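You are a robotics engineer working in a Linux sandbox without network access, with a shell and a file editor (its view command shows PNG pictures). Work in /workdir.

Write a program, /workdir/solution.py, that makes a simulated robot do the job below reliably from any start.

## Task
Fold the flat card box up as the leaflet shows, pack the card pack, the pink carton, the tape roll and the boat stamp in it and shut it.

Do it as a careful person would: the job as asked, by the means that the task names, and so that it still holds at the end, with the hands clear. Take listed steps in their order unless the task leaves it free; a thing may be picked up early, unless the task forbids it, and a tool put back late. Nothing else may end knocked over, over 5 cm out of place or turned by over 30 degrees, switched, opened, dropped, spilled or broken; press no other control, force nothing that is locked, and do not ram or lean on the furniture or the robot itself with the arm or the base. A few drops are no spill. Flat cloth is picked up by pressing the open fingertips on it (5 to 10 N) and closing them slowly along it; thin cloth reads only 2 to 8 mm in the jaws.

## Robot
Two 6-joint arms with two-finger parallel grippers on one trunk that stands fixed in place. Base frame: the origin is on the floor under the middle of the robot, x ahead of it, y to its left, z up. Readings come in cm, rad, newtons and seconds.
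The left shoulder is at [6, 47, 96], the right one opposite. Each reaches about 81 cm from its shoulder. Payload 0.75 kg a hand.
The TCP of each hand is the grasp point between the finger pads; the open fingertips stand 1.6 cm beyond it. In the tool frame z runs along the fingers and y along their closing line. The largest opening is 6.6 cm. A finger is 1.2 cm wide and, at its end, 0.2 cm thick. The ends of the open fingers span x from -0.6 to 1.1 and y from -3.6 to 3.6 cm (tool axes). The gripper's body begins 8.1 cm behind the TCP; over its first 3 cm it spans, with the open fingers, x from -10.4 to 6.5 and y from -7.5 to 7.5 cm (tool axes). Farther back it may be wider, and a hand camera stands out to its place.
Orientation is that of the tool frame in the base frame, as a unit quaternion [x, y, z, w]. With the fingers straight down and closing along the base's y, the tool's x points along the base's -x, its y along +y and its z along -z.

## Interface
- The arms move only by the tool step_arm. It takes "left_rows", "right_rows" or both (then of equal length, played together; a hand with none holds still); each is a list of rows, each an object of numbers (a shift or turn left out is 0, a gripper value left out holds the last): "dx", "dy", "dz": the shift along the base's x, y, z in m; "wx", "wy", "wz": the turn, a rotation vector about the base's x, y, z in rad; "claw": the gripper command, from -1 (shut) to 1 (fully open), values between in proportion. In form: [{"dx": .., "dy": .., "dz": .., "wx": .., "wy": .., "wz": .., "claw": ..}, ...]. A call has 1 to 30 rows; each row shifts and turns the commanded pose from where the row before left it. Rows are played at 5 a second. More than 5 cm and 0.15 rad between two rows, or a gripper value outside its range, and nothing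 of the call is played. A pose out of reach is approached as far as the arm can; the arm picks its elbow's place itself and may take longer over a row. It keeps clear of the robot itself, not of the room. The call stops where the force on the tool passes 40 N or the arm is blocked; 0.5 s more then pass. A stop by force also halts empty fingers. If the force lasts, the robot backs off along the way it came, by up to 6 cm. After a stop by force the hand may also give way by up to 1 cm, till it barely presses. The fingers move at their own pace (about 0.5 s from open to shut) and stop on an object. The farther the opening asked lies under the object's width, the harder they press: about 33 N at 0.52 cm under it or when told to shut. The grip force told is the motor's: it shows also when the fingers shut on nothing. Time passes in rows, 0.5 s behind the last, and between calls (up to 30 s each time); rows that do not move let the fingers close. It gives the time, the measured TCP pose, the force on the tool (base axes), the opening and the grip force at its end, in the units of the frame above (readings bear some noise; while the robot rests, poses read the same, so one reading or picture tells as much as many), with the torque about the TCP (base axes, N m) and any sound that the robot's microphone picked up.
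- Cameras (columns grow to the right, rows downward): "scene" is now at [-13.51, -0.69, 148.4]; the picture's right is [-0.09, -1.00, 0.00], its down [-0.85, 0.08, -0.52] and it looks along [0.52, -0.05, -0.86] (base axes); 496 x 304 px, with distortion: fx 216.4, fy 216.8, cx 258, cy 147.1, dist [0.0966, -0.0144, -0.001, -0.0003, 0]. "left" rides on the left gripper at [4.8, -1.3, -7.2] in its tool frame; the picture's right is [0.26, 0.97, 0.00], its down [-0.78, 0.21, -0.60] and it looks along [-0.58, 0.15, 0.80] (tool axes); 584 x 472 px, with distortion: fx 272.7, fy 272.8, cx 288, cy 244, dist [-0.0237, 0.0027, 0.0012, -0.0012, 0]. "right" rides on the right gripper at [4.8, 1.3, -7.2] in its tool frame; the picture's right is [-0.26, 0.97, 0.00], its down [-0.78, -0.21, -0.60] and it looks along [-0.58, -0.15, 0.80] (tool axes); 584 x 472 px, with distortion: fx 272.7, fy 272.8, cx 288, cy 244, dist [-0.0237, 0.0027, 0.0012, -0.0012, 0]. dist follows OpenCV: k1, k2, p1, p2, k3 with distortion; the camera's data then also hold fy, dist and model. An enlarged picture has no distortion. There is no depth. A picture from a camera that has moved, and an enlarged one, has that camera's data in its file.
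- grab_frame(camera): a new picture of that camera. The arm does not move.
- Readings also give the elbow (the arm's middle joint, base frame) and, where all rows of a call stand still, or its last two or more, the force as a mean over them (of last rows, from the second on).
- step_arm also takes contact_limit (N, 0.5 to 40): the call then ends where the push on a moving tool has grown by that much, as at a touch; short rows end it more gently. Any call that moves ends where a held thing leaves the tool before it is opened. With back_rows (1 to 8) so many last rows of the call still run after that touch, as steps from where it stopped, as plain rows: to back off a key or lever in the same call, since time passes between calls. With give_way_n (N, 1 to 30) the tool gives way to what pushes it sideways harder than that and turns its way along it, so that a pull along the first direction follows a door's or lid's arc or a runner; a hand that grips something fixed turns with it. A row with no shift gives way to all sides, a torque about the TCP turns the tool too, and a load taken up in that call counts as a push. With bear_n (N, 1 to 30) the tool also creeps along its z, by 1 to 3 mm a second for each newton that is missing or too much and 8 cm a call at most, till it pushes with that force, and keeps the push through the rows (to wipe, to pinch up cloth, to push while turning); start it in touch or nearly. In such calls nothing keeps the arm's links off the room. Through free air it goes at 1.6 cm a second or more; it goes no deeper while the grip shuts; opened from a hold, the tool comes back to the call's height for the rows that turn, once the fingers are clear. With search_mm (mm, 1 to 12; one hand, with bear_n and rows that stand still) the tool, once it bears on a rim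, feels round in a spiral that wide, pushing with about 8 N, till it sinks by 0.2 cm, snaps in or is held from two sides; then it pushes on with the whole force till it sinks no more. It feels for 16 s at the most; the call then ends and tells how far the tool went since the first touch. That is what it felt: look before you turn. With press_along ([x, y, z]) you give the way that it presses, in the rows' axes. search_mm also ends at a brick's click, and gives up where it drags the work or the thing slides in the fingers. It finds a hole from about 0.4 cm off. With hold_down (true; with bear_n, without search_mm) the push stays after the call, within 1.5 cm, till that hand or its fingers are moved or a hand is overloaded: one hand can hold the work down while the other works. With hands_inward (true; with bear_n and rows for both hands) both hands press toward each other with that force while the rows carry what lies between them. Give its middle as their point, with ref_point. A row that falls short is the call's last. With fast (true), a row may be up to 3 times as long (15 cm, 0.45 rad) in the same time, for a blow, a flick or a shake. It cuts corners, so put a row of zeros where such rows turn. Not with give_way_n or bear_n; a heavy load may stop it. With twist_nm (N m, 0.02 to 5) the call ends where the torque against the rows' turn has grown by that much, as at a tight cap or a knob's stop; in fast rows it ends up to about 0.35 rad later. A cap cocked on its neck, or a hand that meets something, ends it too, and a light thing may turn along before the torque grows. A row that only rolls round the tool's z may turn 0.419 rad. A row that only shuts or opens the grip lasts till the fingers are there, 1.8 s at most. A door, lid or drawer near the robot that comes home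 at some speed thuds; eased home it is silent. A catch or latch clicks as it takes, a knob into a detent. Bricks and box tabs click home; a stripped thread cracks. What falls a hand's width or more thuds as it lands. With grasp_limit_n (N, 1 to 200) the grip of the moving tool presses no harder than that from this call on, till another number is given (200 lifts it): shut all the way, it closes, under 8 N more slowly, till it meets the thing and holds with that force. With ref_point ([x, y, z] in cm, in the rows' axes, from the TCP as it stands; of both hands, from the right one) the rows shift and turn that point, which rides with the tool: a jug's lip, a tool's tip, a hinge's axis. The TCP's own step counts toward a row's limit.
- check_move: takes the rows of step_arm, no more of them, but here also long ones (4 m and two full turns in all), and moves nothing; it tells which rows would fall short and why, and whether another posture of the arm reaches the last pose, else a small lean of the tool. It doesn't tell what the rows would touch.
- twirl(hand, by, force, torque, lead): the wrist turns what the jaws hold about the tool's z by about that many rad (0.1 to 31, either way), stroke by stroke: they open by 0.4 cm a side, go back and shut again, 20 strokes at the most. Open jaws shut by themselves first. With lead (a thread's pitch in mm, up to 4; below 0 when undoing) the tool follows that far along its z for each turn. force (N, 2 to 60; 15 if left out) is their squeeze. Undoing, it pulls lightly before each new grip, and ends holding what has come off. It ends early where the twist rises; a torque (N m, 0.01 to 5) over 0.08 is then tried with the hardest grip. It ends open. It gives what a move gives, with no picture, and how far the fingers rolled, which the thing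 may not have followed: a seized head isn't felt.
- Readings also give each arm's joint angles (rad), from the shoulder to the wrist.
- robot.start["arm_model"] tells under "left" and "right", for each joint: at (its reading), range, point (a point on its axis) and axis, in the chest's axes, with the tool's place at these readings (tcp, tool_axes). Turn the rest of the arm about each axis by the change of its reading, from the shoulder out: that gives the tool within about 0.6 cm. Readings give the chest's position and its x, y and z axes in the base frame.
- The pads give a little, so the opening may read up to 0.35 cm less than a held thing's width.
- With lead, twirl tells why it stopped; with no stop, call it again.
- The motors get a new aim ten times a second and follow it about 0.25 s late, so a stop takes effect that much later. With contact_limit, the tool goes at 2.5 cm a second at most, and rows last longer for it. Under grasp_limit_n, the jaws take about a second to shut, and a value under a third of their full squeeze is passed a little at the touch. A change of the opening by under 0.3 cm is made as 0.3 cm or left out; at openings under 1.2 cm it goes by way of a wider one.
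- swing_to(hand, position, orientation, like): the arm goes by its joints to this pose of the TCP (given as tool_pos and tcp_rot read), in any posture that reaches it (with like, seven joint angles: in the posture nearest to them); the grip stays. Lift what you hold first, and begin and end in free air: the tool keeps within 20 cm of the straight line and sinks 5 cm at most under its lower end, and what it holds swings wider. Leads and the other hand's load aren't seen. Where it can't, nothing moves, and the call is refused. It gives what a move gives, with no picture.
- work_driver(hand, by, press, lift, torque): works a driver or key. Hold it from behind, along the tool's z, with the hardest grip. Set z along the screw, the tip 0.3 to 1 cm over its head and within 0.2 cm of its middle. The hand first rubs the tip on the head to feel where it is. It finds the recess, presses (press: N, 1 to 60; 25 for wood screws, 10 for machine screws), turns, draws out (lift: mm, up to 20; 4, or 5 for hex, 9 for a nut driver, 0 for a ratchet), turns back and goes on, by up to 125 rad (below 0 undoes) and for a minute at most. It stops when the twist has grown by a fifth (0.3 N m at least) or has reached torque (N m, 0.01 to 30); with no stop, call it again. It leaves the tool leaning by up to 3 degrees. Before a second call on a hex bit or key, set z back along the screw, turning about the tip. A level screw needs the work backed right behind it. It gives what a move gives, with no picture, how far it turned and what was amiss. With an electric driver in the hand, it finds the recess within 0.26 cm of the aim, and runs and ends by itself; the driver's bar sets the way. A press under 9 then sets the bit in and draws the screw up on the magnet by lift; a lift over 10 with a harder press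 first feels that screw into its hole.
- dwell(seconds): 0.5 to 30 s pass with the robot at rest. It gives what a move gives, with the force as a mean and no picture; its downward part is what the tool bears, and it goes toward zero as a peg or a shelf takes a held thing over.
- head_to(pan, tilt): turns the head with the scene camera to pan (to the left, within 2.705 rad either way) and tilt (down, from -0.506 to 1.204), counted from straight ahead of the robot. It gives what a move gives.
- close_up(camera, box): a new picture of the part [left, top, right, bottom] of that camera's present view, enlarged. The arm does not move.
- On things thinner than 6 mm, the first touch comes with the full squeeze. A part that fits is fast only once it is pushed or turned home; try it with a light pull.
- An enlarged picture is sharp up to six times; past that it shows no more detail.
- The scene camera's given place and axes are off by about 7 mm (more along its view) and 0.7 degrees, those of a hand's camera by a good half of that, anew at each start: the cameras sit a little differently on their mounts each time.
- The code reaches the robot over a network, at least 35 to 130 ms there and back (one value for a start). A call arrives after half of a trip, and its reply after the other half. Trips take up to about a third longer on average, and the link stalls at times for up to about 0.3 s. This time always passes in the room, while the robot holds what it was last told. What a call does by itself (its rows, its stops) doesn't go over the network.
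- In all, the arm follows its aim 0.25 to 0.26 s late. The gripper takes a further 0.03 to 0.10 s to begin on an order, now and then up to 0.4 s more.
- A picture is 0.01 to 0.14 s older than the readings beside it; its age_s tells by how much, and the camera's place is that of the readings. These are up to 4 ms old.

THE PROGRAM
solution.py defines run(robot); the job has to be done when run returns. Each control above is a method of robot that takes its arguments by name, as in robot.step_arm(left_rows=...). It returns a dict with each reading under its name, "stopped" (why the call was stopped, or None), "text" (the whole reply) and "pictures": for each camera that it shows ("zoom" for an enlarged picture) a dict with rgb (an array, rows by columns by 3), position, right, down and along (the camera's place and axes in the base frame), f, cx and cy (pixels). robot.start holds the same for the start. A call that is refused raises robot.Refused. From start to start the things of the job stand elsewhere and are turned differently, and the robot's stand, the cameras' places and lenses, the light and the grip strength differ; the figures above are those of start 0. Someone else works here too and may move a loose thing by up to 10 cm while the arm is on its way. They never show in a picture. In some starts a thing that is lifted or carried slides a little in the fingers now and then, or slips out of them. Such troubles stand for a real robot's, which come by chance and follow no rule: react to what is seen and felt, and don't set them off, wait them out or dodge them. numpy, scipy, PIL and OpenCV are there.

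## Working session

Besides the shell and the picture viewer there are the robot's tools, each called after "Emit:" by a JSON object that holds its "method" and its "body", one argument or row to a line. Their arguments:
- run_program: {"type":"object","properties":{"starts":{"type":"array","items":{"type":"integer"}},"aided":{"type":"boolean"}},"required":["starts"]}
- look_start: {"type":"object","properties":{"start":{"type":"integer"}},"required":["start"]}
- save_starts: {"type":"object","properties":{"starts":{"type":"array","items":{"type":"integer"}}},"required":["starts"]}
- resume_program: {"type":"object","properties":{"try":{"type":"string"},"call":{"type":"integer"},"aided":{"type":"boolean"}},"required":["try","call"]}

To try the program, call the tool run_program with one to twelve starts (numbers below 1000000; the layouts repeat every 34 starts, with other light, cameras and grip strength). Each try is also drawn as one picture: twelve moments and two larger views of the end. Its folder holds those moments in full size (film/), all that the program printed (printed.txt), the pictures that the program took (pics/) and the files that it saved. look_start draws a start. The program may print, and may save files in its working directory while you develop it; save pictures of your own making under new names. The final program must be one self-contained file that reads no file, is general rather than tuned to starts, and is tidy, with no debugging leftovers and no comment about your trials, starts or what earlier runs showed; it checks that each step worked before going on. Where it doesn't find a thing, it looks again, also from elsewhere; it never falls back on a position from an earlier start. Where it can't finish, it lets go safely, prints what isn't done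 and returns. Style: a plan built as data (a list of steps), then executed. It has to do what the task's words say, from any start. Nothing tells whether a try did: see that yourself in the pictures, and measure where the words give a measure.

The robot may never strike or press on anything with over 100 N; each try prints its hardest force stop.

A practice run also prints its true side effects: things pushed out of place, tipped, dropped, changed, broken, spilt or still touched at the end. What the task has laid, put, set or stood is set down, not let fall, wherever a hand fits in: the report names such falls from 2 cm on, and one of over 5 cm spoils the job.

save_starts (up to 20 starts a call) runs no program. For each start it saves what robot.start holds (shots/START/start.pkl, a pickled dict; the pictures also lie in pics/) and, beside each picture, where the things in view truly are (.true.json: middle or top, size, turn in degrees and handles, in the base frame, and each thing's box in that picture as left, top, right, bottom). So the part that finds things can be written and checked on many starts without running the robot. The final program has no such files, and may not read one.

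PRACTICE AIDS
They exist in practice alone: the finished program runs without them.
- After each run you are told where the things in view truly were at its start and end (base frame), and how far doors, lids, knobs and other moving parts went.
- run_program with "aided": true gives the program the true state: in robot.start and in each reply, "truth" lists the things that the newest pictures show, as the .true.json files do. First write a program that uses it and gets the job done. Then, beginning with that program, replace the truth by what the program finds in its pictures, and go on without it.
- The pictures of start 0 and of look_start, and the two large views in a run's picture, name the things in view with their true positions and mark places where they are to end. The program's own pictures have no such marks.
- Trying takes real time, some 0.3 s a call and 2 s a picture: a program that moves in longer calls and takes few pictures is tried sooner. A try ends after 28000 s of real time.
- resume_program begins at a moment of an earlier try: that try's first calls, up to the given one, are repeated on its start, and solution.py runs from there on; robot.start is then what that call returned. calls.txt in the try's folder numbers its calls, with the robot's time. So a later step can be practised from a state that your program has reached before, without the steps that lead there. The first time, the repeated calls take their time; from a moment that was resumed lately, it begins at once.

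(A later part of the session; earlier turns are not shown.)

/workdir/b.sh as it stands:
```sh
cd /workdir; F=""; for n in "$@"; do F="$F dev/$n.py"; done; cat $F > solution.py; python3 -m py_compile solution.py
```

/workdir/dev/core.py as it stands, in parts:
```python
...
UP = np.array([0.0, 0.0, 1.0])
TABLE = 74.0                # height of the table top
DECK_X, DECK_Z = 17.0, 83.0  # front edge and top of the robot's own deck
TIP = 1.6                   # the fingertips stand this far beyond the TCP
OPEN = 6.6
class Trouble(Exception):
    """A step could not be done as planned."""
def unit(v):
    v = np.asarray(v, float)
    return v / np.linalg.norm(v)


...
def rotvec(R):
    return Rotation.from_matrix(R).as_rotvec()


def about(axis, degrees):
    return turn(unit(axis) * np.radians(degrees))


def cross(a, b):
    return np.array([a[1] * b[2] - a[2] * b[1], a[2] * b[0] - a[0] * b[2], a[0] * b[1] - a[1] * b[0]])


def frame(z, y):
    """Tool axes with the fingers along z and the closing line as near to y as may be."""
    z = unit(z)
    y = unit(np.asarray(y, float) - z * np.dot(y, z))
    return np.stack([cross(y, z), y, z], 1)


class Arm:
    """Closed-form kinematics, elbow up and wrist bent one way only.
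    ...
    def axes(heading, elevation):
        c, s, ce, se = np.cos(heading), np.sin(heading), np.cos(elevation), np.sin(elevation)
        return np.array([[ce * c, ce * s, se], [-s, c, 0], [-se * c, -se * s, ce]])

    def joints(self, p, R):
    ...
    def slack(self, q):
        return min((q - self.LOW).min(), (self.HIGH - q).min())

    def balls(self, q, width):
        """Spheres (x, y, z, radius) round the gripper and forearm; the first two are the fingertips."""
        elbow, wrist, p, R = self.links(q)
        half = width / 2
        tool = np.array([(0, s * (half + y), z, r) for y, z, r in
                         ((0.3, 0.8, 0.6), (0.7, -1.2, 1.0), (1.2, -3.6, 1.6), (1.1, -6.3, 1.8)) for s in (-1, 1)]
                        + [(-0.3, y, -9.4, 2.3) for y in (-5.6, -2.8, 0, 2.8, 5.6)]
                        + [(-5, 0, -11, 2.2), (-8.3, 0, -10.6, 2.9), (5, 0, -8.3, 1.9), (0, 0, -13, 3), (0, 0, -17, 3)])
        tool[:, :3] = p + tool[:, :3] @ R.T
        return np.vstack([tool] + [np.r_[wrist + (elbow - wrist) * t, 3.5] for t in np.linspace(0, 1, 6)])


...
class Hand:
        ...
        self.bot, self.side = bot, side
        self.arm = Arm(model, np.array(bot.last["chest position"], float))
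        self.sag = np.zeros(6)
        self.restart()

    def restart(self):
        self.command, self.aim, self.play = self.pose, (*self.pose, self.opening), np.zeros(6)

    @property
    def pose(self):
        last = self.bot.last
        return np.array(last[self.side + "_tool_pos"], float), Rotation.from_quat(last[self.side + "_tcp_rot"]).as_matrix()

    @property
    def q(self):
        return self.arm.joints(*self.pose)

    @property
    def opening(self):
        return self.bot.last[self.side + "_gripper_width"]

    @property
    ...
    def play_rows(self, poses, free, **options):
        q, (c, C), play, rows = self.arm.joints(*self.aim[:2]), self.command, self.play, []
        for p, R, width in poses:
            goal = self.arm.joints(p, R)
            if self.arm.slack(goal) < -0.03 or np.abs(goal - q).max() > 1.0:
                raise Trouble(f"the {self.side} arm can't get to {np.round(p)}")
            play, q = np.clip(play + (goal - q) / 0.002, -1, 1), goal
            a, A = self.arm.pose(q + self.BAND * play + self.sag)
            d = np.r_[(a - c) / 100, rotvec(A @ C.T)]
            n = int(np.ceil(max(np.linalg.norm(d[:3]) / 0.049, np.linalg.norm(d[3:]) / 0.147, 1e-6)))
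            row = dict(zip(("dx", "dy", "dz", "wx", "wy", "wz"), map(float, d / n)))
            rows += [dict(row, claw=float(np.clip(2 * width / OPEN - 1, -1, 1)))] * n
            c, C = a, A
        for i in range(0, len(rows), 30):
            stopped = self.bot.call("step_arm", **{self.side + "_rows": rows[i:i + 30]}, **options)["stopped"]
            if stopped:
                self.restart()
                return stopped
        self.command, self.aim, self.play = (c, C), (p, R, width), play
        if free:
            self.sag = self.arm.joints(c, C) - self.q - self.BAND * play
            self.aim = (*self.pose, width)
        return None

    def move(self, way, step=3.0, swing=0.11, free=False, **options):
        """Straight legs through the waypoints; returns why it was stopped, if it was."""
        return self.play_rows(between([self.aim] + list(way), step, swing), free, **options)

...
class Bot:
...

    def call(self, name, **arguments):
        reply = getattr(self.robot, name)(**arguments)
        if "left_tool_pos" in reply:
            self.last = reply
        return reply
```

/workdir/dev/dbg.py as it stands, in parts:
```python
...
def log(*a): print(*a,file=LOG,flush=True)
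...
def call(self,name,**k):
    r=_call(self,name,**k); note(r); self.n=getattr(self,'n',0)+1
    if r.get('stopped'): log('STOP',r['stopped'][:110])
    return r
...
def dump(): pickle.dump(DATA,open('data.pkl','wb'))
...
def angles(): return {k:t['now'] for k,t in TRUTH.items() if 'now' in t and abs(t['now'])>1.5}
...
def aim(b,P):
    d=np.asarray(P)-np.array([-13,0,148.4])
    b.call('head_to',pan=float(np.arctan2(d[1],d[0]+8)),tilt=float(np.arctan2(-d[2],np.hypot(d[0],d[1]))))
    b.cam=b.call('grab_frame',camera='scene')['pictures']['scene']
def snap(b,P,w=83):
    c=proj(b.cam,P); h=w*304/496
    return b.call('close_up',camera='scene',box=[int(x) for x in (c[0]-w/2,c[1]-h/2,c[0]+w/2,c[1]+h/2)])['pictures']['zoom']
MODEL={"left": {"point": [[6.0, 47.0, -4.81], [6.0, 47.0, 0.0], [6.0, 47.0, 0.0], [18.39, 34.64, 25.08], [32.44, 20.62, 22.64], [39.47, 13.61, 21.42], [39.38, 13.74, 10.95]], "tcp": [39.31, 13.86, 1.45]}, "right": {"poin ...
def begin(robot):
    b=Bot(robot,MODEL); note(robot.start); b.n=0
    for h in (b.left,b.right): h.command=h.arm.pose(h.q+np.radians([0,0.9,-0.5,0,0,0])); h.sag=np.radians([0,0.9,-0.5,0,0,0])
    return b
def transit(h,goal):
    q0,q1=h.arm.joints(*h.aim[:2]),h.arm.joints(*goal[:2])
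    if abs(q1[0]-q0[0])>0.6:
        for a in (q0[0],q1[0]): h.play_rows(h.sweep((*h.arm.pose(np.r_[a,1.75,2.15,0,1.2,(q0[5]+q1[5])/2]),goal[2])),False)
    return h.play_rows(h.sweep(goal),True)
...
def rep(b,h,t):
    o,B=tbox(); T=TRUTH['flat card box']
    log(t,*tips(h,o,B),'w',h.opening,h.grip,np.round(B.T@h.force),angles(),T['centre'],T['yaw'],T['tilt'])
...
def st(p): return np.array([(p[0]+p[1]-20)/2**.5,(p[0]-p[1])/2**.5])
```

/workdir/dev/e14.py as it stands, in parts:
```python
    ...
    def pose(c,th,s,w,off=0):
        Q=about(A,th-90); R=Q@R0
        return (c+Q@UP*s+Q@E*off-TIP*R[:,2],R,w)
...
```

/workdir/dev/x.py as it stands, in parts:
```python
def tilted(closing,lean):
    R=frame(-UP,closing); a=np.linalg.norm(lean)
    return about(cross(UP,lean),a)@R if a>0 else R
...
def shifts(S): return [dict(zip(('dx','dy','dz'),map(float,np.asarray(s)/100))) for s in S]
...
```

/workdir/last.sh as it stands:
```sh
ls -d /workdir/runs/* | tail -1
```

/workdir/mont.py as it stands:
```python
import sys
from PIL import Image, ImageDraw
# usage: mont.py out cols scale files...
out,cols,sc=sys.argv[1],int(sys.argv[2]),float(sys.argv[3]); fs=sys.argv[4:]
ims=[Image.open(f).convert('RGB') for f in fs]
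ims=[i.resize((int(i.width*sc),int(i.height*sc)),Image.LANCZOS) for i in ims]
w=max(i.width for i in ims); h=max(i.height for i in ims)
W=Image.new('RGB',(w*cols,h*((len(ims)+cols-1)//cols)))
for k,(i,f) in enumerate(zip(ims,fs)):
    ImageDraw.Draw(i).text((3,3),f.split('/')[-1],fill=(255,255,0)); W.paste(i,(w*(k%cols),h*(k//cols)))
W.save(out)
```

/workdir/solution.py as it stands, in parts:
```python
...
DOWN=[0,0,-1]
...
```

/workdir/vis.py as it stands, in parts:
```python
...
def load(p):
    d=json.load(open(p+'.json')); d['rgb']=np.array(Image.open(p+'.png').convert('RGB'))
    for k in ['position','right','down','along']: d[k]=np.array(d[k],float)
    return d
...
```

View /workdir/tmp/a.png

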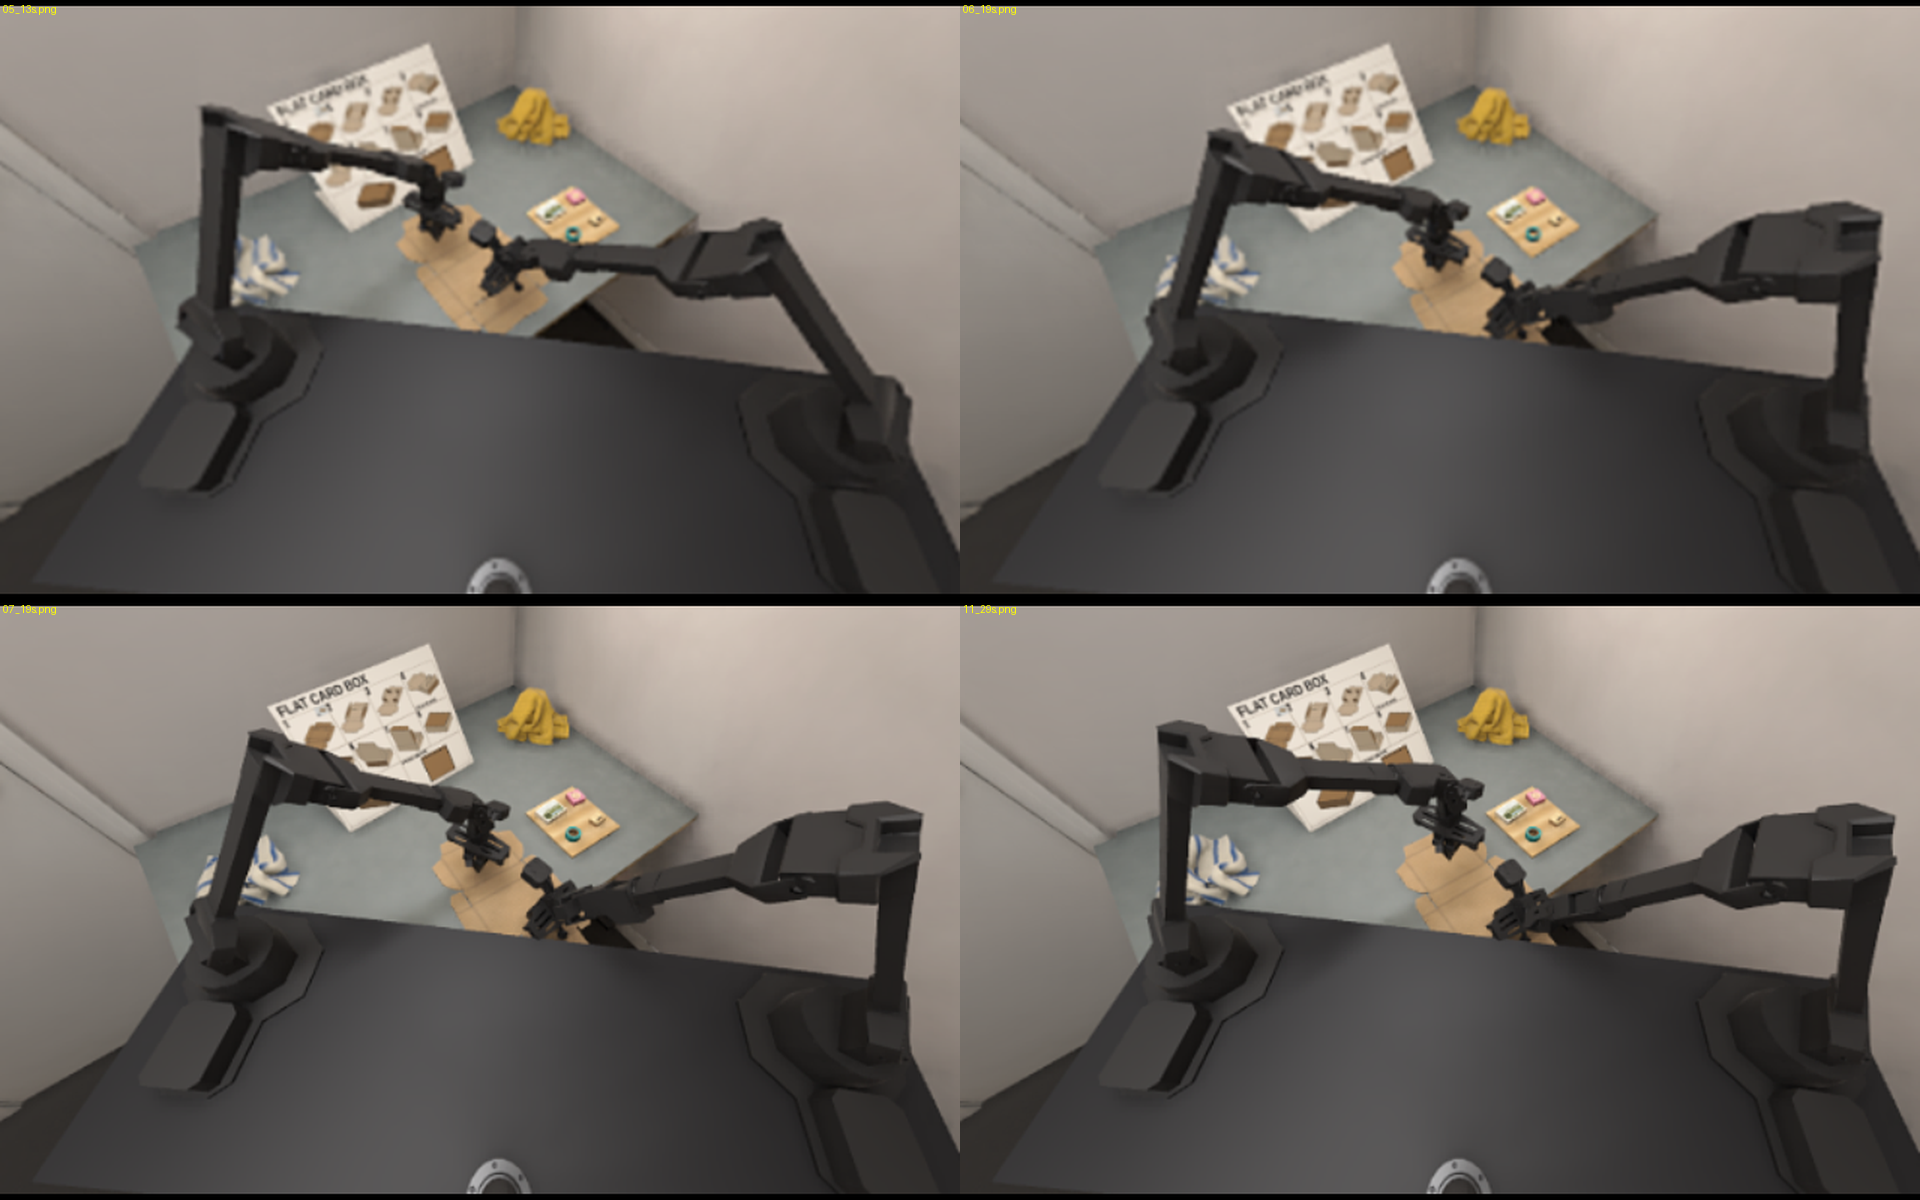

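```bash
cd /workdir; cat > dev/e15.py <<'E'
def go(robot):
    b=begin(robot); L,H=b.left,b.right
    transit(L,(np.array([32,42,100.]),L.pose[1],6.6))
    for nm,cl in (('block+x',[0,1,0]),('cam+x',[0,-1,0]),('rail',[1,0,0])):
        R=frame(-UP,cl)
        for y in (-5,):
            transit(H,(np.array([38,y,92.]),R,0))
            for z in (76,80,84,88):
                p,_=H.pose
                r=robot.check_move(right_rows=shifts([np.array([34,y,z])-p]+[[-1,0,0]]*24)); log(nm,y,z,r['text'][:330].replace('\n',' '))
    transit(H,(np.array([32,-5,92.]),frame(-UP,[0,-1,0]),6.6)); b.call('grab_frame',camera='right')
    transit(H,(np.array([32,-5,92.]),frame(-UP,[0,1,0]),6.6)); b.call('grab_frame',camera='right')
    transit(H,(np.array([34,-15,82.]),tilted([0,1,0],[20,0,0]),6.6)); b.call('grab_frame',camera='right')
E
./b.sh core dbg x e15
```

```text
(no output)
```

Emit:
{"method": "run_program", "body": {
  "starts": [1]
}}

```text
start 1: the program ran to its end; ended at 54 s after 28 calls; force stops 0; side effects: none; picture: runs/027_start1/film.png
truly, at the start (base frame, cm): flat card box middle [37.4, 11.7, 74.1], turned -44.0 degrees; card pack middle [59.2, -4.0, 75.7], turned -43.0 degrees; flat card box inside top [37.5, 11.8, 74.3], turned -44.0 degrees; pink carton middle [65.4, -10.5, 75.7], turned -54.0 degrees; tape roll middle [52.0, -10.2, 75.7], turned 133.0 degrees; boat stamp middle [57.8, -16.4, 75.7], turned -37.0 degrees; flat card box right front ear middle [38.8, -2.3, 74.1], turned to -0.0 degrees (shut 90.0, open 0.0); flat card box left front ear middle [23.4, 12.8, 74.1], turned to -0.0 degrees (shut 90.0, open 0.0); flat card box front wall middle [31.3, 5.4, 74.1], turned to -0.0 degrees (shut 90.0, open 0.0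); flat card box wall top middle [29.5, 3.6, 74.1], turned to -0.0 degrees (shut 90.0, open 0.0); flat card box inner wall middle [27.8, 1.9, 74.1], turned to 0.0 degrees (shut 90.0, open 0.0); flat card box left side middle [29.7, 19.3, 74.1], turned to 0.0 degrees (shut 90.0, open 0.0); flat card box left back ear middle [35.8, 25.5, 74.1], turned to 0.0 degrees (shut 90.0, open 0.0); flat card box right side middle [45.2, 4.2, 74.1], turned to 0.0 degrees (shut 90.0, open 0.0); flat card box back wall middle [43.6, 18.0, 74.1], turned to -0.0 degrees (shut 90.0, open 0.0); goods board middle [58.0, -10.0, 74.4], turned -47.0 degrees
truly, at the end (base frame, cm): flat card box middle [37.4, 11.7, 74.1], turned -44.0 degrees; card pack middle [59.2, -4.0, 75.7], turned -43.0 degrees; flat card box inside top [37.5, 11.8, 74.3], turned -44.0 degrees; pink carton middle [65.4, -10.5, 75.7], turned -54.0 degrees; tape roll middle [52.0, -10.2, 75.7], turned 133.0 degrees; boat stamp middle [57.8, -16.4, 75.7], turned -37.0 degrees; flat card box right front ear middle [38.8, -2.3, 74.1], turned to -0.0 degrees (shut 90.0, open 0.0); flat card box inner wall middle [27.8, 1.9, 74.1], turned to 0.0 degrees (shut 90.0, open 0.0); flat card box wall top middle [29.5, 3.6, 74.1], turned to -0.0 degrees (shut 90.0, open 0.0); flat card box front wall middle [31.3, 5.4, 74.1], turned to -0.0 degrees (shut 90.0, open 0.0); flat card box right side middle [45.2, 4.2, 74.1], turned to 0.0 degrees (shut 90.0, open 0.0); goods board middle [58.0, -10.0, 74.4], turned -47.0 degrees; flat card box left lid wing middle [42.5, 31.0, 74.1], turned to 0.0 degrees (shut 90.0, open 0.0); flat card box left front ear middle [23.4, 12.8, 74.1], turned to -0.0 degrees (shut 90.0, open 0.0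); flat card box left back ear middle [35.8, 25.5, 74.1], turned to 0.0 degrees (shut 90.0, open 0.0); flat card box right back ear middle [51.3, 10.5, 74.1], turned to 0.0 degrees (shut 90.0, open 0.0)
truly, parts that move: flat card box right front ear turns from 90 (shut) to 0 (open) degrees: -0 at the start, -0 to -0 on the way, -0 at the end; flat card box left front ear turns from 90 (shut) to 0 (open) degrees: -0 at the start, -0 to -0 on the way, -0 at the end; flat card box front wall turns from 90 (shut) to 0 (open) degrees: -0 at the start, -0 to -0 on the way, -0 at the end; flat card box wall top turns from 90 (shut) to 0 (open) degrees: -0 at the start, -0 to -0 on the way, -0 at the end; flat card box inner wall turns from 90 (shut) to 0 (open) degrees: 0 at the start, 0 to 0 on the way, 0 at the end; flat card box left side turns from 90 (shut) to 0 (open) degrees: 0 at the start, 0 to 0 on the way, 0 at the end; flat card box left back ear turns from 90 (shut) to 0 (open) degrees: 0 at the start, 0 to 0 on the way, 0 at the end; flat card box right side turns from 90 (shut) to 0 (open) degrees: 0 at the start, 0 to 0 on the way, 0 at the end
```

```bash
cd /workdir; cat $(./last.sh)/log.txt | cut -c1-360; python3 mont.py tmp/a.png 3 0.8 $(ls $(./last.sh)/pics/*right.png | tail -3)
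```

```text
block+x -5 76 right hand would fall short: row 13, 14, 15, 16, 17, 18, 19, 20, 21, 22, 23, 24, 25 (row 13: the arm would meet the robot's body; short by 1.3 cm and 0.0 rad; no clear posture reaches the last pose from here)
block+x -5 80 right hand would fall short: row 16, 17, 18, 19, 20, 21, 22, 23, 24, 25 (row 16: the arm would meet the robot's body; short by 0.6 cm and 0.0 rad; no clear posture reaches the last pose from here)
block+x -5 84 right hand would fall short: row 17, 18, 19, 20, 21, 22, 23, 24, 25 (row 17: the arm would meet the robot's body; short by 0.7 cm and 0.0 rad; no clear posture reaches the last pose from here)
block+x -5 88 every row is in reach
cam+x -5 76 right hand would fall short: row 15, 16, 17, 18, 19, 20, 21, 22, 23, 24, 25 (row 15: the arm would meet the robot's body; short by 0.5 cm and 0.0 rad; no clear posture reaches the last pose from here)
cam+x -5 80 right hand would fall short: row 17, 18, 19, 20, 21, 22, 23, 24, 25 (row 17: the arm would meet the robot's body; short by 1.0 cm and 0.0 rad; no clear posture reaches the last pose from here)
cam+x -5 84 every row is in reach
cam+x -5 88 every row is in reach
rail -5 76 right hand would fall short: row 15, 16, 17, 18, 19, 20, 21, 22, 23, 24, 25 (row 15: the arm would meet the robot's body; short by 0.4 cm and 0.0 rad; no clear posture reaches the last pose from here)
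rail -5 80 right hand would fall short: row 16, 17, 18, 19, 20, 21, 22, 23, 24, 25 (row 16: the arm would meet the robot's body; short by 0.5 cm and 0.0 rad; no clear posture reaches the last pose from here)
rail -5 84 right hand would fall short: row 18, 19, 20, 21, 22, 23, 24, 25 (row 18: the arm would meet the robot's body; short by 0.6 cm and 0.0 rad; no clear posture reaches the last pose from here; it does with the tool turned by [0.017, 0.524, 0.0] rad about the base axes)
rail -5 88 every row is in reach
```

View /workdir/tmp/a.png

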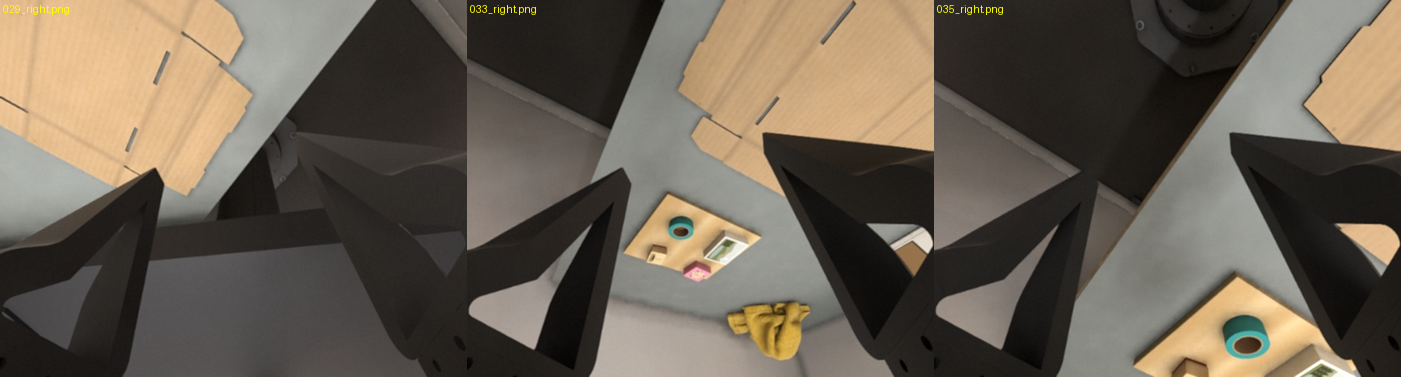

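```bash
cd /workdir; python3 - <<'E'
import pickle,numpy as np,sys
sys.path.insert(0,'dev')
from core import *
exec([l for l in open('dev/dbg.py') if l.startswith('MODEL')][0])
np.set_printoptions(precision=1,suppress=True,linewidth=200)
D=pickle.load(open('/workdir/runs/026_start1/data.pkl','rb'))
r=D[-1]
for s in ('left','right'):
    A=Arm(MODEL[s],np.array([0,0,96.])); R=Rotation.from_quat(r[s+'_tcp_rot']).as_matrix(); q=A.joints(np.array(r[s+'_tool_pos']),R); print(q,R[:,0]*10,R[:,2]*10); print(A.balls(q,0)[8:].T)
m=pickle.load(open('shots/1/start.pkl','rb'))['arm_model']['right']; print(m['range'],m['at'])
E
python3 mont.py tmp/a.png 1 1 runs/026_start1/film.png; python3 -c "
from PIL import Image
i=Image.open('/workdir/runs/026_start1/film.png'); i.crop((0,600,1280,1000)).save('/workdir/tmp/a.png')"
```

```text
[-0.9  0.8  1.3  0.   1.1 -0.4] [-8.9  4.6 -0.4] [  0.3  -0.2 -10. ]
[[ 33.5  34.8  36.1  37.4  38.7  40.2  43.1  31.5  35.7  35.6  35.5  32.2  28.9  25.6  22.3  19.1]
 [  3.8   6.3   8.8  11.2  13.7   6.6   5.1  11.2   9.    9.1   9.1  13.3  17.6  21.8  26.   30.2]
 [ 93.8  93.8  93.8  93.8  93.8  95.6  95.3  92.5  97.4 101.4 104.4 107.1 109.8 112.5 115.3 118. ]
 [  2.3   2.3   2.3   2.3   2.3   2.2   2.9   1.9   3.    3.    3.5   3.5   3.5   3.5   3.5   3.5]]
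[ 1.1  0.8  1.8 -2.   0.2  2.5] [-6.7 -4.4 -6. ] [ 4.   4.6 -7.9]
[[ 30.   28.2  26.5  24.7  23.   29.   31.3  23.4  24.8  23.2  22.   20.7  19.3  17.9  16.6  15.2]
 [-12.5 -10.4  -8.2  -6.1  -3.9  -6.9  -5.2 -10.1 -10.  -11.9 -13.3 -16.1 -19.  -21.9 -24.7 -27.6]
 [ 83.4  83.8  84.1  84.5  84.9  88.2  89.9  80.1  86.8  90.   92.3  97.4 102.5 107.6 112.7 117.8]
 [  2.3   2.3   2.3   2.3   2.3   2.2   2.9   1.9   3.    3.    3.5   3.5   3.5   3.5   3.5   3.5]]
[[-3.05433, 3.05433], [-1.81514, 1.22173], [0.0, 0.0], [0.03491, 3.10669], [-3.05433, 3.05433], [-1.8326, 2.19911], [-3.05433, 3.05433]] [0.88872, 0.185, 0.0, 1.41895, 0.00244, 1.55299, 0.88331]
```

View /workdir/tmp/a.png

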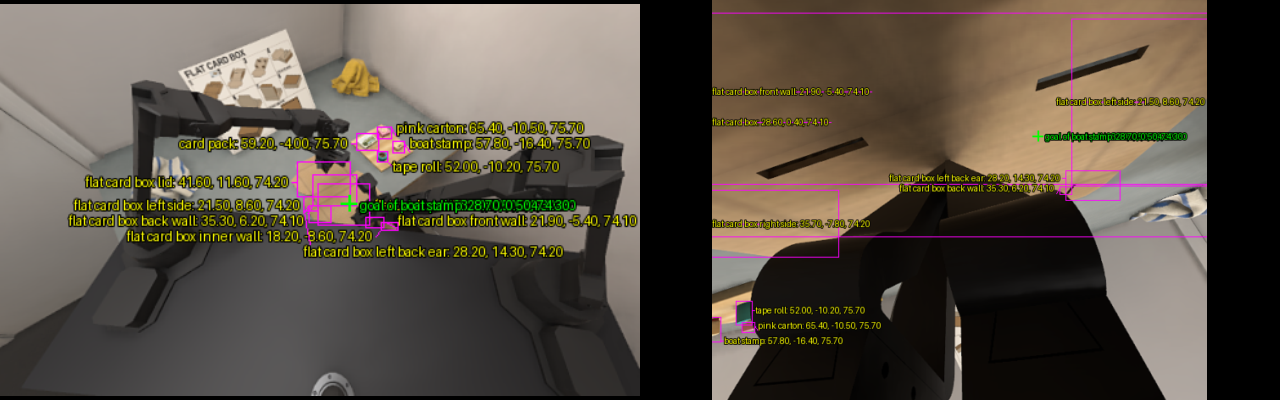

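```bash
cd /workdir; python3 - <<'E'
s=open('dev/core.py').read()
s=s.replace("DECK_X, DECK_Z = 17.0, 83.0","DECK_X, DECK_Z = 17.5, 82.5")
s=s.replace("(5, 0, -8.3, 1.9), (0, 0, -13, 3), (0, 0, -17, 3)])","(5, 0, -8.3, 1.9), (6, 0, -11, 2.3),\n                           (0, 0, -13, 3), (0, 0, -17, 3)])")
open('dev/core.py','w').write(s)
E
cat > dev/box.py <<'E'


# ---------------------------------------------------------------- the card box

CARD = 0.28                 # thickness of the card
HALF_U, HALF_V, WALL = 8.65, 6.66, 4.32


def oblong(u0, u1, v0, v1):
    return [(u0, v0), (u1, v0), (u1, v1), (u0, v1)]


def blank():
    """Panels of the flat blank: parent, a point of the crease, outward direction and outline.

    u runs along the front wall to the right, v from the front wall to the lid.
    """
    tab = [(-8.0, -15.85), (-6.35, -15.85), (-6.35, -16.15), (-2.9, -16.15), (-2.9, -15.85)]
    panels = {
        "floor": (None, (0, 0), (0, 0), oblong(-HALF_U, HALF_U, -HALF_V, HALF_V)),
        "front wall": ("floor", (0, -HALF_V), (0, -1), oblong(-8.75, 8.75, -10.96, -HALF_V)),
        "wall top": ("front wall", (0, -10.96), (0, -1), oblong(-8.3, 8.3, -11.64, -10.96)),
        "inner wall": ("wall top", (0, -11.64), (0, -1),
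                       [(-8.3, -11.64)] + tab + [(-u, v) for u, v in tab[::-1]] + [(8.3, -11.64)]),
        "back wall": ("floor", (0, HALF_V), (0, 1), oblong(-HALF_U, HALF_U, HALF_V, 10.98)),
        "lid": ("back wall", (0, 10.98), (0, 1), oblong(-8.21, 8.21, 10.98, 23.25)),
        "lid flap": ("lid", (0, 23.25), (0, 1), [(-7.75, 23.25), (7.75, 23.25), (6.55, 26.7), (-6.55, 26.7)]),
    }
    right = {
        "side": ("floor", (HALF_U, 0), (1, 0), oblong(HALF_U, 12.98, -6.31, 6.31)),
        "front ear": ("side", (10.85, -6.31), (0, -1),
                      [(8.93, -6.31), (8.93, -12), (11.8, -12), (12.78, -10), (12.78, -6.31)]),
        "back ear": ("side", (10.85, 6.31), (0, 1),
                     [(8.93, 6.31), (12.78, 6.31), (12.78, 9.4), (11.8, 11.35), (8.93, 11.35)]),
        "lid wing": ("lid", (8.21, 17.1), (1, 0), [(8.21, 11.6), (8.9, 11.8), (9.6, 12.3), (10.3, 13.05), (11.0, 14.2),
                                                   (11.7, 15.5), (11.7, 21.3), (8.21, 22.6)]),
    }
    for hand, sign in (("right", 1), ("left", -1)):
        for name, (parent, crease, out, outline) in right.items():
            panels[f"{hand} {name}"] = (f"{hand} side" if parent == "side" else parent, (sign * crease[0], crease[1]),
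                                        (sign * out[0], out[1]), [(sign * u, v) for u, v in outline][::sign])
    return {name: (parent, np.r_[crease, 0.0], np.r_[out, 0.0], np.c_[outline, np.zeros(len(outline))])
            for name, (parent, crease, out, outline) in panels.items()}


PANELS = blank()
CREASES = [name for name in PANELS if name != "floor"]


def spread(outline, step):
    """Points over a panel and along its rim."""
    low, high = outline.min(0), outline.max(0)
    grid = [(u, v) for u in np.arange(low[0] + step / 2, high[0], step) for v in np.arange(low[1] + step / 2, high[1], step)]
    inner = [(u, v, 0) for u, v in grid if cv2.pointPolygonTest(outline[:, :2].astype(np.float32), (u, v), False) > 0]
    rim = [a + (b - a) * t for a, b in zip(outline, np.roll(outline, -1, 0))
           for t in np.arange(0, 1, step / max(step, np.linalg.norm(b - a)))]
    return np.array(inner + rim)


DOTS = {name: spread(panel[3], 1.5) for name, panel in PANELS.items()}


class Box:
    """Where the floor's middle is, how its axes lie, and the angle of each crease in degrees."""

    def __init__(self, middle, axes, angles=None):
        self.middle, self.axes = np.array(middle, float), np.array(axes, float)
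        self.angles = dict(dict.fromkeys(CREASES, 0.0), **(angles or {}))

    @property
    def yaw(self):
        return np.degrees(np.arctan2(self.axes[1, 0], self.axes[0, 0]))

    def folded(self, angles):
        return Box(self.middle, self.axes, dict(self.angles, **angles))

    def place(self, name):
        """Rotation and shift that take a panel's points from the flat blank to the room."""
        parent, crease, out, _ = PANELS[name]
        if parent is None:
            return self.axes, self.middle
        R, t = self.place(parent)
        F = about(cross(out, UP), self.angles[name])
        return R @ F, t + R @ (crease - F @ crease)

    def point(self, name, u, v, w=0.0):
        R, t = self.place(name)
        return R @ (u, v, w) + t

    def hinge(self, name):
        """The crease's middle, the way the panel would point unfolded, and the way it folds to."""
        parent, crease, out, _ = PANELS[name]
        R, t = self.place(parent)
        return R @ crease + t, R @ out, R[:, 2]

    def dots(self, names=PANELS):
        return np.vstack([DOTS[name] @ R.T + t for name in names for R, t in [self.place(name)]])
E
cat > dev/plan.py <<'E'


# ---------------------------------------------------------------- choosing and reaching poses

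FINGERS = 8                 # the first spheres of an arm are those of its fingers
ALONG, INWARD = unit([1, -1, 0]), unit([1, 1, 0])


def leaning(closing, lean=(0, 0, 0)):
    """Tool axes: fingers down, then the wrist leant along `lean`, whose length is in degrees."""
    R, degrees = frame(-UP, closing), np.linalg.norm(lean)
    return about(cross(UP, lean), degrees) @ R if degrees > 1e-6 else R


def at(point, R, width=0.0, finger=0):
    """The pose that has the fingertips' middle, or with finger = 1 or -1 that fingertip, at the point."""
    return point - R @ (0, finger * width / 2, TIP), R, width


def shifted(pose, shift):
    return pose[0] + shift, pose[1], pose[2]


def gap_to_dots(balls, dots):
    return np.sqrt(((balls[:, None, :3] - dots) ** 2).sum(2)).min(1) - balls[:, 3]


def strain(hand, pose, dots=None, other=None, fingers=False):
    """How far a pose is from comfortable: 0 is free, 1 and more touches something or a joint's end."""
    bot = hand.bot
    q = hand.arm.joints(*pose[:2])
    balls = hand.arm.balls(q, pose[2])
    x, z, r = balls[:, 0], balls[:, 2], balls[:, 3]
    body = slice(0 if fingers else FINGERS, None)
    over = np.maximum(0, bot.table_edge - balls[:, :3] @ INWARD)
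    gaps = [(hand.arm.slack(q), 0.3),
            ((np.hypot(np.maximum(0, x - DECK_X), np.maximum(0, z - DECK_Z)) - r).min() - 1.0, 2.5),
            ((np.hypot(over, np.maximum(0, z - TABLE)) - r)[body].min() - 0.3, 1.5),
            (gap_to_dots(balls[body], bot.things).min() - 0.5, 2.0)]
    if dots is not None:
        gaps.append((gap_to_dots(balls[body], dots).min(), 1.5))
    other = bot.other(hand).balls if other is None else other
    gaps.append(((np.sqrt(((balls[:, None, :3] - other[:, :3]) ** 2).sum(2)) - r[:, None] - other[:, 3]).min() - 1.5, 3.0))
    return max(max(0.0, 1 - gap / wanted) for gap, wanted in gaps)


def stroke_strain(hand, way, dots=None, other=None, limit=np.inf):
    worst, q0 = 0.0, None
    for pose in way:
        q = hand.arm.joints(*pose[:2])
        worst = max(worst, strain(hand, pose, dots, other), 0 if q0 is None else np.abs(q - q0).max() - 1.5)
        if worst > limit:
            break
        q0 = q
    return worst


def choose(hand, variants, dots=None, what="pose"):
    """The least strained of the variants (extra cost, poses, whatever goes with them)."""
    best, least = None, np.inf
    for variant in sorted(variants, key=lambda v: v[0]):
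        if variant[0] >= least:
            break
        worst = stroke_strain(hand, variant[1], dots, limit=min(1, np.sqrt(least - variant[0])))
        if worst < 1 and variant[0] + worst ** 2 < least:
            best, least = variant, variant[0] + worst ** 2
    if best is None:
        raise Trouble(f"the {hand.side} hand has no room for the {what}")
    log('   chose',what,round(best[0],2),round(least,2),best[2:] if len(str(best[2:]))<60 else '')
    return best


def travel(hand, goal, dots=None):
    """Through free air to the goal, by the shortest of a few routes that keeps clear."""
    arm, width = hand.arm, goal[2]
    q0, q1 = arm.joints(*hand.aim[:2]), arm.joints(*goal[:2])

    def raised(q, by):
        return q + by * np.array([0, 1, -0.3, 0, 0, 0])

    def drawn_in(q):
        return np.r_[q[0], 1.7, 2.0, 0, 1.25, (q0[5] + q1[5]) / 2]

    routes = [[]] + [[raised(q0, by), raised(q1, by)] for by in (0.1, 0.2, 0.35)]
    routes += [[raised(q0, by), drawn_in(q0), drawn_in(q1), raised(q1, by)] for by in (0.1, 0.3)]
    if abs(q1[0] - q0[0]) > 0.9:
        routes = routes[-2:]
    best, least = None, np.inf
    floor = max(0.3, *(strain(hand, (*arm.pose(q), width), dots, fingers=True) for q in (q0, q1)))
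    for route in routes:
        stops, poses = [q0] + route + [q1], []
        for a, b in zip(stops, stops[1:]):
            n = int(max(1, np.abs(b - a) @ [1, 0.7, 0.7, 0.7, 0.7, 0.7] / 0.13, abs(b[0] - a[0]) / 0.07))
            poses += [(*arm.pose(a + (b - a) * t), width) for t in np.arange(1, n + 1) / n]
        worst = max(strain(hand, pose, dots, fingers=True) for pose in poses)
        if worst < least:
            best, least = poses, worst
        if worst <= floor + 0.1:
            break
    if least > max(1.0, floor + 0.1):
        raise Trouble(f"the {hand.side} hand finds no free way")
    if hand.play_rows(best, True):
        raise Trouble(f"the {hand.side} hand met something on its way")
E
python3 - <<'E'
s=open('/workdir/dev/core.py').read()
s=s.replace('''    @property
    def opening(self):''','''    @property
    def balls(self):
        return self.arm.balls(self.q, self.opening)

    @property
    def opening(self):''')
s=s.replace('''    def call(self, name''','''    def other(self, hand):
        return self.left if hand is self.right else self.right

    def call(self, name''')
open('/workdir/dev/core.py','w').write(s)
E
cat > dev/x.py <<'E'
Z=np.zeros(3); DOWN=[0,0,-1]
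def run(robot):
    try: go(robot)
    except Trouble as e: log('TROUBLE',e)
    finally: dump()
def fromst(s,t): return np.array([10+(s+t)/2**.5,10+(s-t)/2**.5,74.14])
def setup(robot):
    b=begin(robot); b.table_edge=20/2**.5
    g=[(57+a,-9+c,z) for a in range(-12,13,2) for c in range(-12,13,2) for z in (75,76.7) if np.hypot(a,c)<(12 if z==75 else 9.5)]
    l=[np.array([43,52,74])+np.array([27,-32,0])*t+np.array([0.38,0.32,0.87])*z for t in np.linspace(0,1,20) for z in range(0,30,2)]
    b.things=np.array(g+l,float); return b
def see(b,fresh=True):
    if fresh: b.call('grab_frame',camera='scene')
    t=TRUTH['flat card box']; B=about(UP,t['yaw'])
    if t['tilt']>2:
        U=np.array(TRUTH['back wall']['axis']); V=np.array(TRUTH['left side']['axis']); U=unit(U); V=unit(V-U*(U@V)); B=np.stack([U,V,cross(U,V)],1)
    return Box(t['centre'],B,{k:v['now'] for k,v in TRUTH.items() if k in CREASES})
def rows_of(poses):
    return [dict(zip(("dx","dy","dz","wx","wy","wz"),map(float,np.r_[(p1-p)/100,rotvec(R1@R.T)])),claw=float(np.clip(2*w1/OPEN-1,-1,1))) for (p,R,w),(p1,R1,w1) in zip(poses,poses[1:])]
def shifts(S): return [dict(zip(('dx','dy','dz'),map(float,np.asarray(s)/100))) for s in S]
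def raw(h,S,**k):
    r=h.bot.call('step_arm',**{h.side+'_rows':shifts(S)},**k); h.restart(); return r
def natural(h,P,spin=0,extra=Z):
    d=h.arm.shoulder-P; d[2]=0; r=np.linalg.norm(d); d=d/r
    return leaning(about(UP,spin)@cross(d,UP),d*np.clip((r-55)*2.6,0,45)+extra)
def descend(h,pose,dots=None,up=6):
    travel(h,shifted(pose,UP*up),dots); h.move([shifted(pose,UP*2.5)],free=True); h.move([shifted(pose,UP*1)],1,free=True)
def rise(h,by=7,w=None):
    p,R=h.pose; h.move([(p+UP*by,R,h.aim[2] if w is None else w)],free=True)
def drag(b,goal,yaw,pts={'left':(-2,16),'right':(4,0)}):
    for k in range(4):
        X=see(b); o,y0=X.middle,X.yaw; log('drag',st(o),y0)
        if np.linalg.norm(o-goal)<1.2 and abs(y0-yaw)<4: break
        rows={}
        for h in (b.left,b.right):
            uv=pts[h.side]; n=14
            path=[o+(goal-o)*t+about(UP,y0+(yaw-y0)*t)[:,:2]@uv+UP*.14 for t in np.linspace(0,1,n+1)]
            if k==0:
                spin=0 if h is b.left else 120
                h.spin=spin
            way=[at(P,natural(h,P,h.spin)) for P in path]
            if k==0: descend(h,way[0])
            rows[h.side+'_rows']=rows_of(way)
        if k==0: b.call('step_arm',left_rows=shifts([Z]*8),right_rows=shifts([Z]*8),bear_n=6,press_along=DOWN)
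        b.call('step_arm',**rows,bear_n=6,press_along=DOWN)
        for h in (b.left,b.right): h.restart(); rep(b,h,h.side)
    for h in (b.left,b.right): rise(h)
def park(h):
    p=np.array([30,42,100.]) if h.side=='left' else np.array([34,-30,100.])
    travel(h,(p,natural(h,p),6.6))
E
cat > dev/e14.py <<'E'
def jaw(c,E,N,th,s,w,skew,flip,off=0):
    """hand along the panel at angle th, tips s from the crease point c"""
    A=cross(E,N); Q=about(A,th-90); R=Q@about(E,skew)@frame(-N,E*flip)
    return at(c+Q@(N*s+E*off),R,w)
def go(robot):
    b=setup(robot); L,H=b.left,b.right; X=see(b); aim(b,X.middle-[5,5,0])
    drag(b,fromst(5,19),-55)
    park(L)
    X=see(b); log(st(X.middle),b.n)
    c,E,N=X.hinge('right side'); V=X.axes[:,1]; c=c-V*4.9; c2=c+V*6
    e=45
    def way(sk,fl): return [jaw(c,E,N,e,5,6.6,sk,fl,2.3),jaw(c,E,N,e,1.2,0,sk,fl)]+[jaw(c2,E,N,t,1.2,0,sk,fl) for t in (45,70,90,115,138)]
    _,_,sk,fl=choose(H,[(abs(sk)/100,way(sk,fl),sk,fl) for sk in range(-30,31,5) for fl in (1,-1)])
    def pose(c,th,s,w,off=0): return jaw(c,E,N,th,s,w,sk,fl,off)
    travel(H,pose(c+UP*5,e,5.5,6.6,2.3)); H.move([pose(c,e,5.5,6.6,2.3)],free=True); H.move([pose(c,e,4.5,6.6,2.3)],1,free=True); rep(b,H,'before')
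    b.call('grab_frame',camera='right')
    H.move([pose(c,e,2,6.6,2.3)],1); rep(b,H,'in');b.call('grab_frame',camera='right')
    H.move([pose(c,e,1.2,2,0.5),pose(c,e,1.2,0),pose(c,e,1.2,0),pose(c,e,1.2,0)],0.4); rep(b,H,'shut');b.call('grab_frame',camera='right'); see(b); snap(b,c,120)
    c=c2; H.move([pose(c,e+10,1.2,0)],1); rep(b,H,'moved')
    last=e+10
    for top in (90,115,138):
        H.move([pose(c,t,1.1,0) for t in np.linspace(last,top,6)]); rep(b,H,'at %d'%top); snap(b,c,120)
        last=max(45,0.62*(top-15))
        H.move([pose(c,t,1.1,0) for t in np.linspace(top,last,6)]); rep(b,H,'back')
        H.move([pose(c,last,1.1,2.5)]*3); rep(b,H,'open')
        H.move([pose(c,last,1.1,0)]*3)
E
./b.sh core box plan dbg x e14
```

```text
(no output)
```

Emit:
{"method": "run_program", "body": {
  "starts": [1],
  "aided": true
}}

```text
start 1: the program ran to its end; ended at 72 s after 45 calls; force stops 1, the hardest at 40 N; side effects: order box right side is still touched; order box right front ear is still touched; picture: runs/028_start1/film.png
truly, at the start (base frame, cm): flat card box middle [37.4, 11.7, 74.1], turned -44.0 degrees; card pack middle [59.2, -4.0, 75.7], turned -43.0 degrees; flat card box inside top [37.5, 11.8, 74.3], turned -44.0 degrees; pink carton middle [65.4, -10.5, 75.7], turned -54.0 degrees; tape roll middle [52.0, -10.2, 75.7], turned 133.0 degrees; boat stamp middle [57.8, -16.4, 75.7], turned -37.0 degrees; flat card box right front ear middle [38.8, -2.3, 74.1], turned to -0.0 degrees (shut 90.0, open 0.0); flat card box left front ear middle [23.4, 12.8, 74.1], turned to -0.0 degrees (shut 90.0, open 0.0); flat card box front wall middle [31.3, 5.4, 74.1], turned to -0.0 degrees (shut 90.0, open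 0.0); flat card box wall top middle [29.5, 3.6, 74.1], turned to -0.0 degrees (shut 90.0, open 0.0); flat card box inner wall middle [27.8, 1.9, 74.1], turned to 0.0 degrees (shut 90.0, open 0.0); flat card box left side middle [29.7, 19.3, 74.1], turned to 0.0 degrees (shut 90.0, open 0.0); flat card box left back ear middle [35.8, 25.5, 74.1], turned to 0.0 degrees (shut 90.0, open 0.0); flat card box right side middle [45.2, 4.2, 74.1], turned to 0.0 degrees (shut 90.0, open 0.0); flat card box back wall middle [43.6, 18.0, 74.1], turned to -0.0 degrees (shut 90.0, open 0.0); goods board middle [58.0, -10.0, 74.4], turned -47.0 degrees
truly, at the end (base frame, cm): flat card box middle [33.7, 5.0, 74.2], turned -53.0 degrees; card pack middle [59.2, -4.0, 75.7], turned -43.0 degrees; flat card box inside top [33.9, 5.1, 74.3], turned -53.0 degrees; pink carton middle [65.4, -10.5, 75.7], turned -54.0 degrees; tape roll middle [52.0, -10.2, 75.7], turned 133.0 degrees; boat stamp middle [57.8, -16.4, 75.7], turned -37.0 degrees; flat card box right front ear middle [32.0, -7.8, 76.3], turned to -1.3 degrees (shut 90.0, open 0.0); flat card box right side middle [39.2, -2.3, 76.3], turned to 79.2 degrees (shut 90.0, open 0.0); flat card box front wall middle [26.7, -0.4, 74.2], turned to 0.6 degrees (shut 90.0, open 0.0); flat card box wall top middle [24.7, -1.8, 74.2], turned to 1.2 degrees (shut 90.0, open 0.0); flat card box inner wall middle [22.7, -3.3, 74.3], turned to 1.3 degrees (shut 90.0, open 0.0); flat card box right back ear middle [46.2, 3.0, 76.3], turned to 0.3 degrees (shut 90.0, open 0.0); flat card box back wall middle [40.8, 10.3, 74.2], turned to -0.3 degrees (shut 90.0, open 0.0); flat card box left front ear middle [20.0, 8.2, 74.2], turned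 to 1.2 degrees (shut 90.0, open 0.0); flat card box left side middle [27.2, 13.6, 74.2], turned to 1.3 degrees (shut 90.0, open 0.0); flat card box right lid wing middle [53.5, 7.6, 74.2], turned to 0.6 degrees (shut 90.0, open 0.0)
truly, parts that move: flat card box right front ear turns from 90 (shut) to 0 (open) degrees: -0 at the start, -1.3 to 4.9 on the way, -1.3 at the end; flat card box left front ear turns from 90 (shut) to 0 (open) degrees: -0 at the start, -0 to 2.8 on the way, 1.2 at the end; flat card box front wall turns from 90 (shut) to 0 (open) degrees: -0 at the start, -0.1 to 0.9 on the way, 0.6 at the end; flat card box wall top turns from 90 (shut) to 0 (open) degrees: -0 at the start, -0 to 1.2 on the way, 1.2 at the end; flat card box inner wall turns from 90 (shut) to 0 (open) degrees: 0 at the start, 0 to 1.6 on the way, 1.3 at the end; flat card box left side turns from 90 (shut) to 0 (open) degrees: 0 at the start, 0 to 2 on the way, 1.3 at the end; flat card box left back ear turns from 90 (shut) to 0 (open) degrees: 0 at the start, 0 to 0.9 on the way, 0.9 at the end; flat card box right side turns from 90 (shut) to 0 (open) degrees: 0 at the start, 0 to 133.6 on the way, 79.2 at the end
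```

```bash
cd /workdir; cat $(./last.sh)/log.txt | cut -c1-260
```

```text
drag [20.58 18.17] -44.0
left [-1.81 15.05  0.2 ] [-1.81 15.05  0.2 ] w 0.0 18.3 [-7.  2.  7.] {} [29.3, 1.2, 74.1] -51.0 0
right [ 4.12 -0.82  0.2 ] [ 4.12 -0.82  0.2 ] w 0.0 19.1 [-3. 11. 11.] {} [29.3, 1.2, 74.1] -51.0 0
drag [ 7.42 19.87] -51.0
left [-1.88 14.98  0.18] [-1.88 14.98  0.18] w 0.0 18.4 [-9.  3.  9.] {} [27.4, -0.2, 74.1] -54.0 0
right [ 4.18 -0.99  0.22] [ 4.18 -0.99  0.22] w 0.0 18.4 [-1.  9. 10.] {} [27.4, -0.2, 74.1] -54.0 0
drag [ 5.02 19.45] -54.0
[ 4.74 19.3 ] 19
   chose pose 0.05 0.56 (5, -1)
before [11.04 -5.    4.03] [15.68 -5.03 -0.62] w 6.57 0.0 [1. 1. 3.] {} [27.0, -0.3, 74.2] -54.0 0
in [ 9.27 -4.7   2.36] [13.89 -4.71 -2.3 ] w 6.57 0.1 [-0. -5.  4.] {} [27.0, -0.3, 74.2] -54.0 0
shut [10.59 -4.75  2.13] [10.87 -4.75  1.84] w 0.4 23.8 [1. 3. 2.] {'right front ear': 4.9, 'right side': 42.8, 'back wall': -1.8} [26.0, 1.1, 75.2] -53.0 12
STOP stopped in row 6 (right hand): the force on the tool passed its limit at 40 N (the readings are from after the
moved [10.39 -5.    2.45] [10.63 -5.04  2.24] w 0.32 23.1 [0. 8. 0.] {'right front ear': 3.2, 'right side': 48.0} [26.5, 3.1, 74.1] -44.0 0
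at 90 [10.37 -6.2   2.63] [10.6  -6.22  2.63] w 0.23 24.8 [ 2. -7.  3.] {'right front ear': 2.7, 'left side': 2.0, 'right side': 86.9} [33.3, 5.4, 74.8] -52.0 3
back [10.3  -4.91  2.65] [10.46 -4.93  2.49] w 0.23 23.9 [-0. -4.  9.] {'right side': 51.0} [32.4, 3.4, 74.1] -49.0 0
open [ 9.45 -4.96  3.09] [11.24 -5.17  1.39] w 2.48 0.1 [-0. -2.  7.] {'right side': 43.0} [32.4, 3.4, 74.1] -49.0 0
at 115 [10.47 -6.52  2.92] [10.68 -6.54  3.02] w 0.23 24.1 [ 5. -8.  3.] {'left front ear': 2.8, 'left side': 1.7, 'right side': 109.5} [33.5, 6.3, 75.6] -53.0 6
back [ 9.94 -5.64  2.05] [10.14 -5.65  1.95] w 0.23 23.9 [-0.  1.  2.] {'right side': 66.3} [33.0, 3.7, 74.2] -51.0 0
open [ 8.89 -5.54  2.5 ] [11.13 -5.72  1.36] w 2.52 0.0 [-0. -1.  2.] {'right side': 55.7} [32.9, 3.7, 74.1] -51.0 0
at 138 [10.17 -6.43  2.6 ] [10.32 -6.45  2.77] w 0.23 24.0 [  7. -10.   3.] {'inner wall': 1.6, 'right side': 133.4} [33.4, 6.3, 75.9] -54.0 7
back [10.1  -6.16  2.5 ] [10.32 -6.18  2.45] w 0.23 23.9 [-2. 10. -5.] {'right side': 76.9} [33.8, 4.6, 74.8] -52.0 3
open [ 8.99 -6.14  2.81] [11.44 -6.33  2.26] w 2.52 0.0 [-3.  9. -5.] {'right side': 69.2} [33.8, 4.7, 74.2] -52.0 0
```

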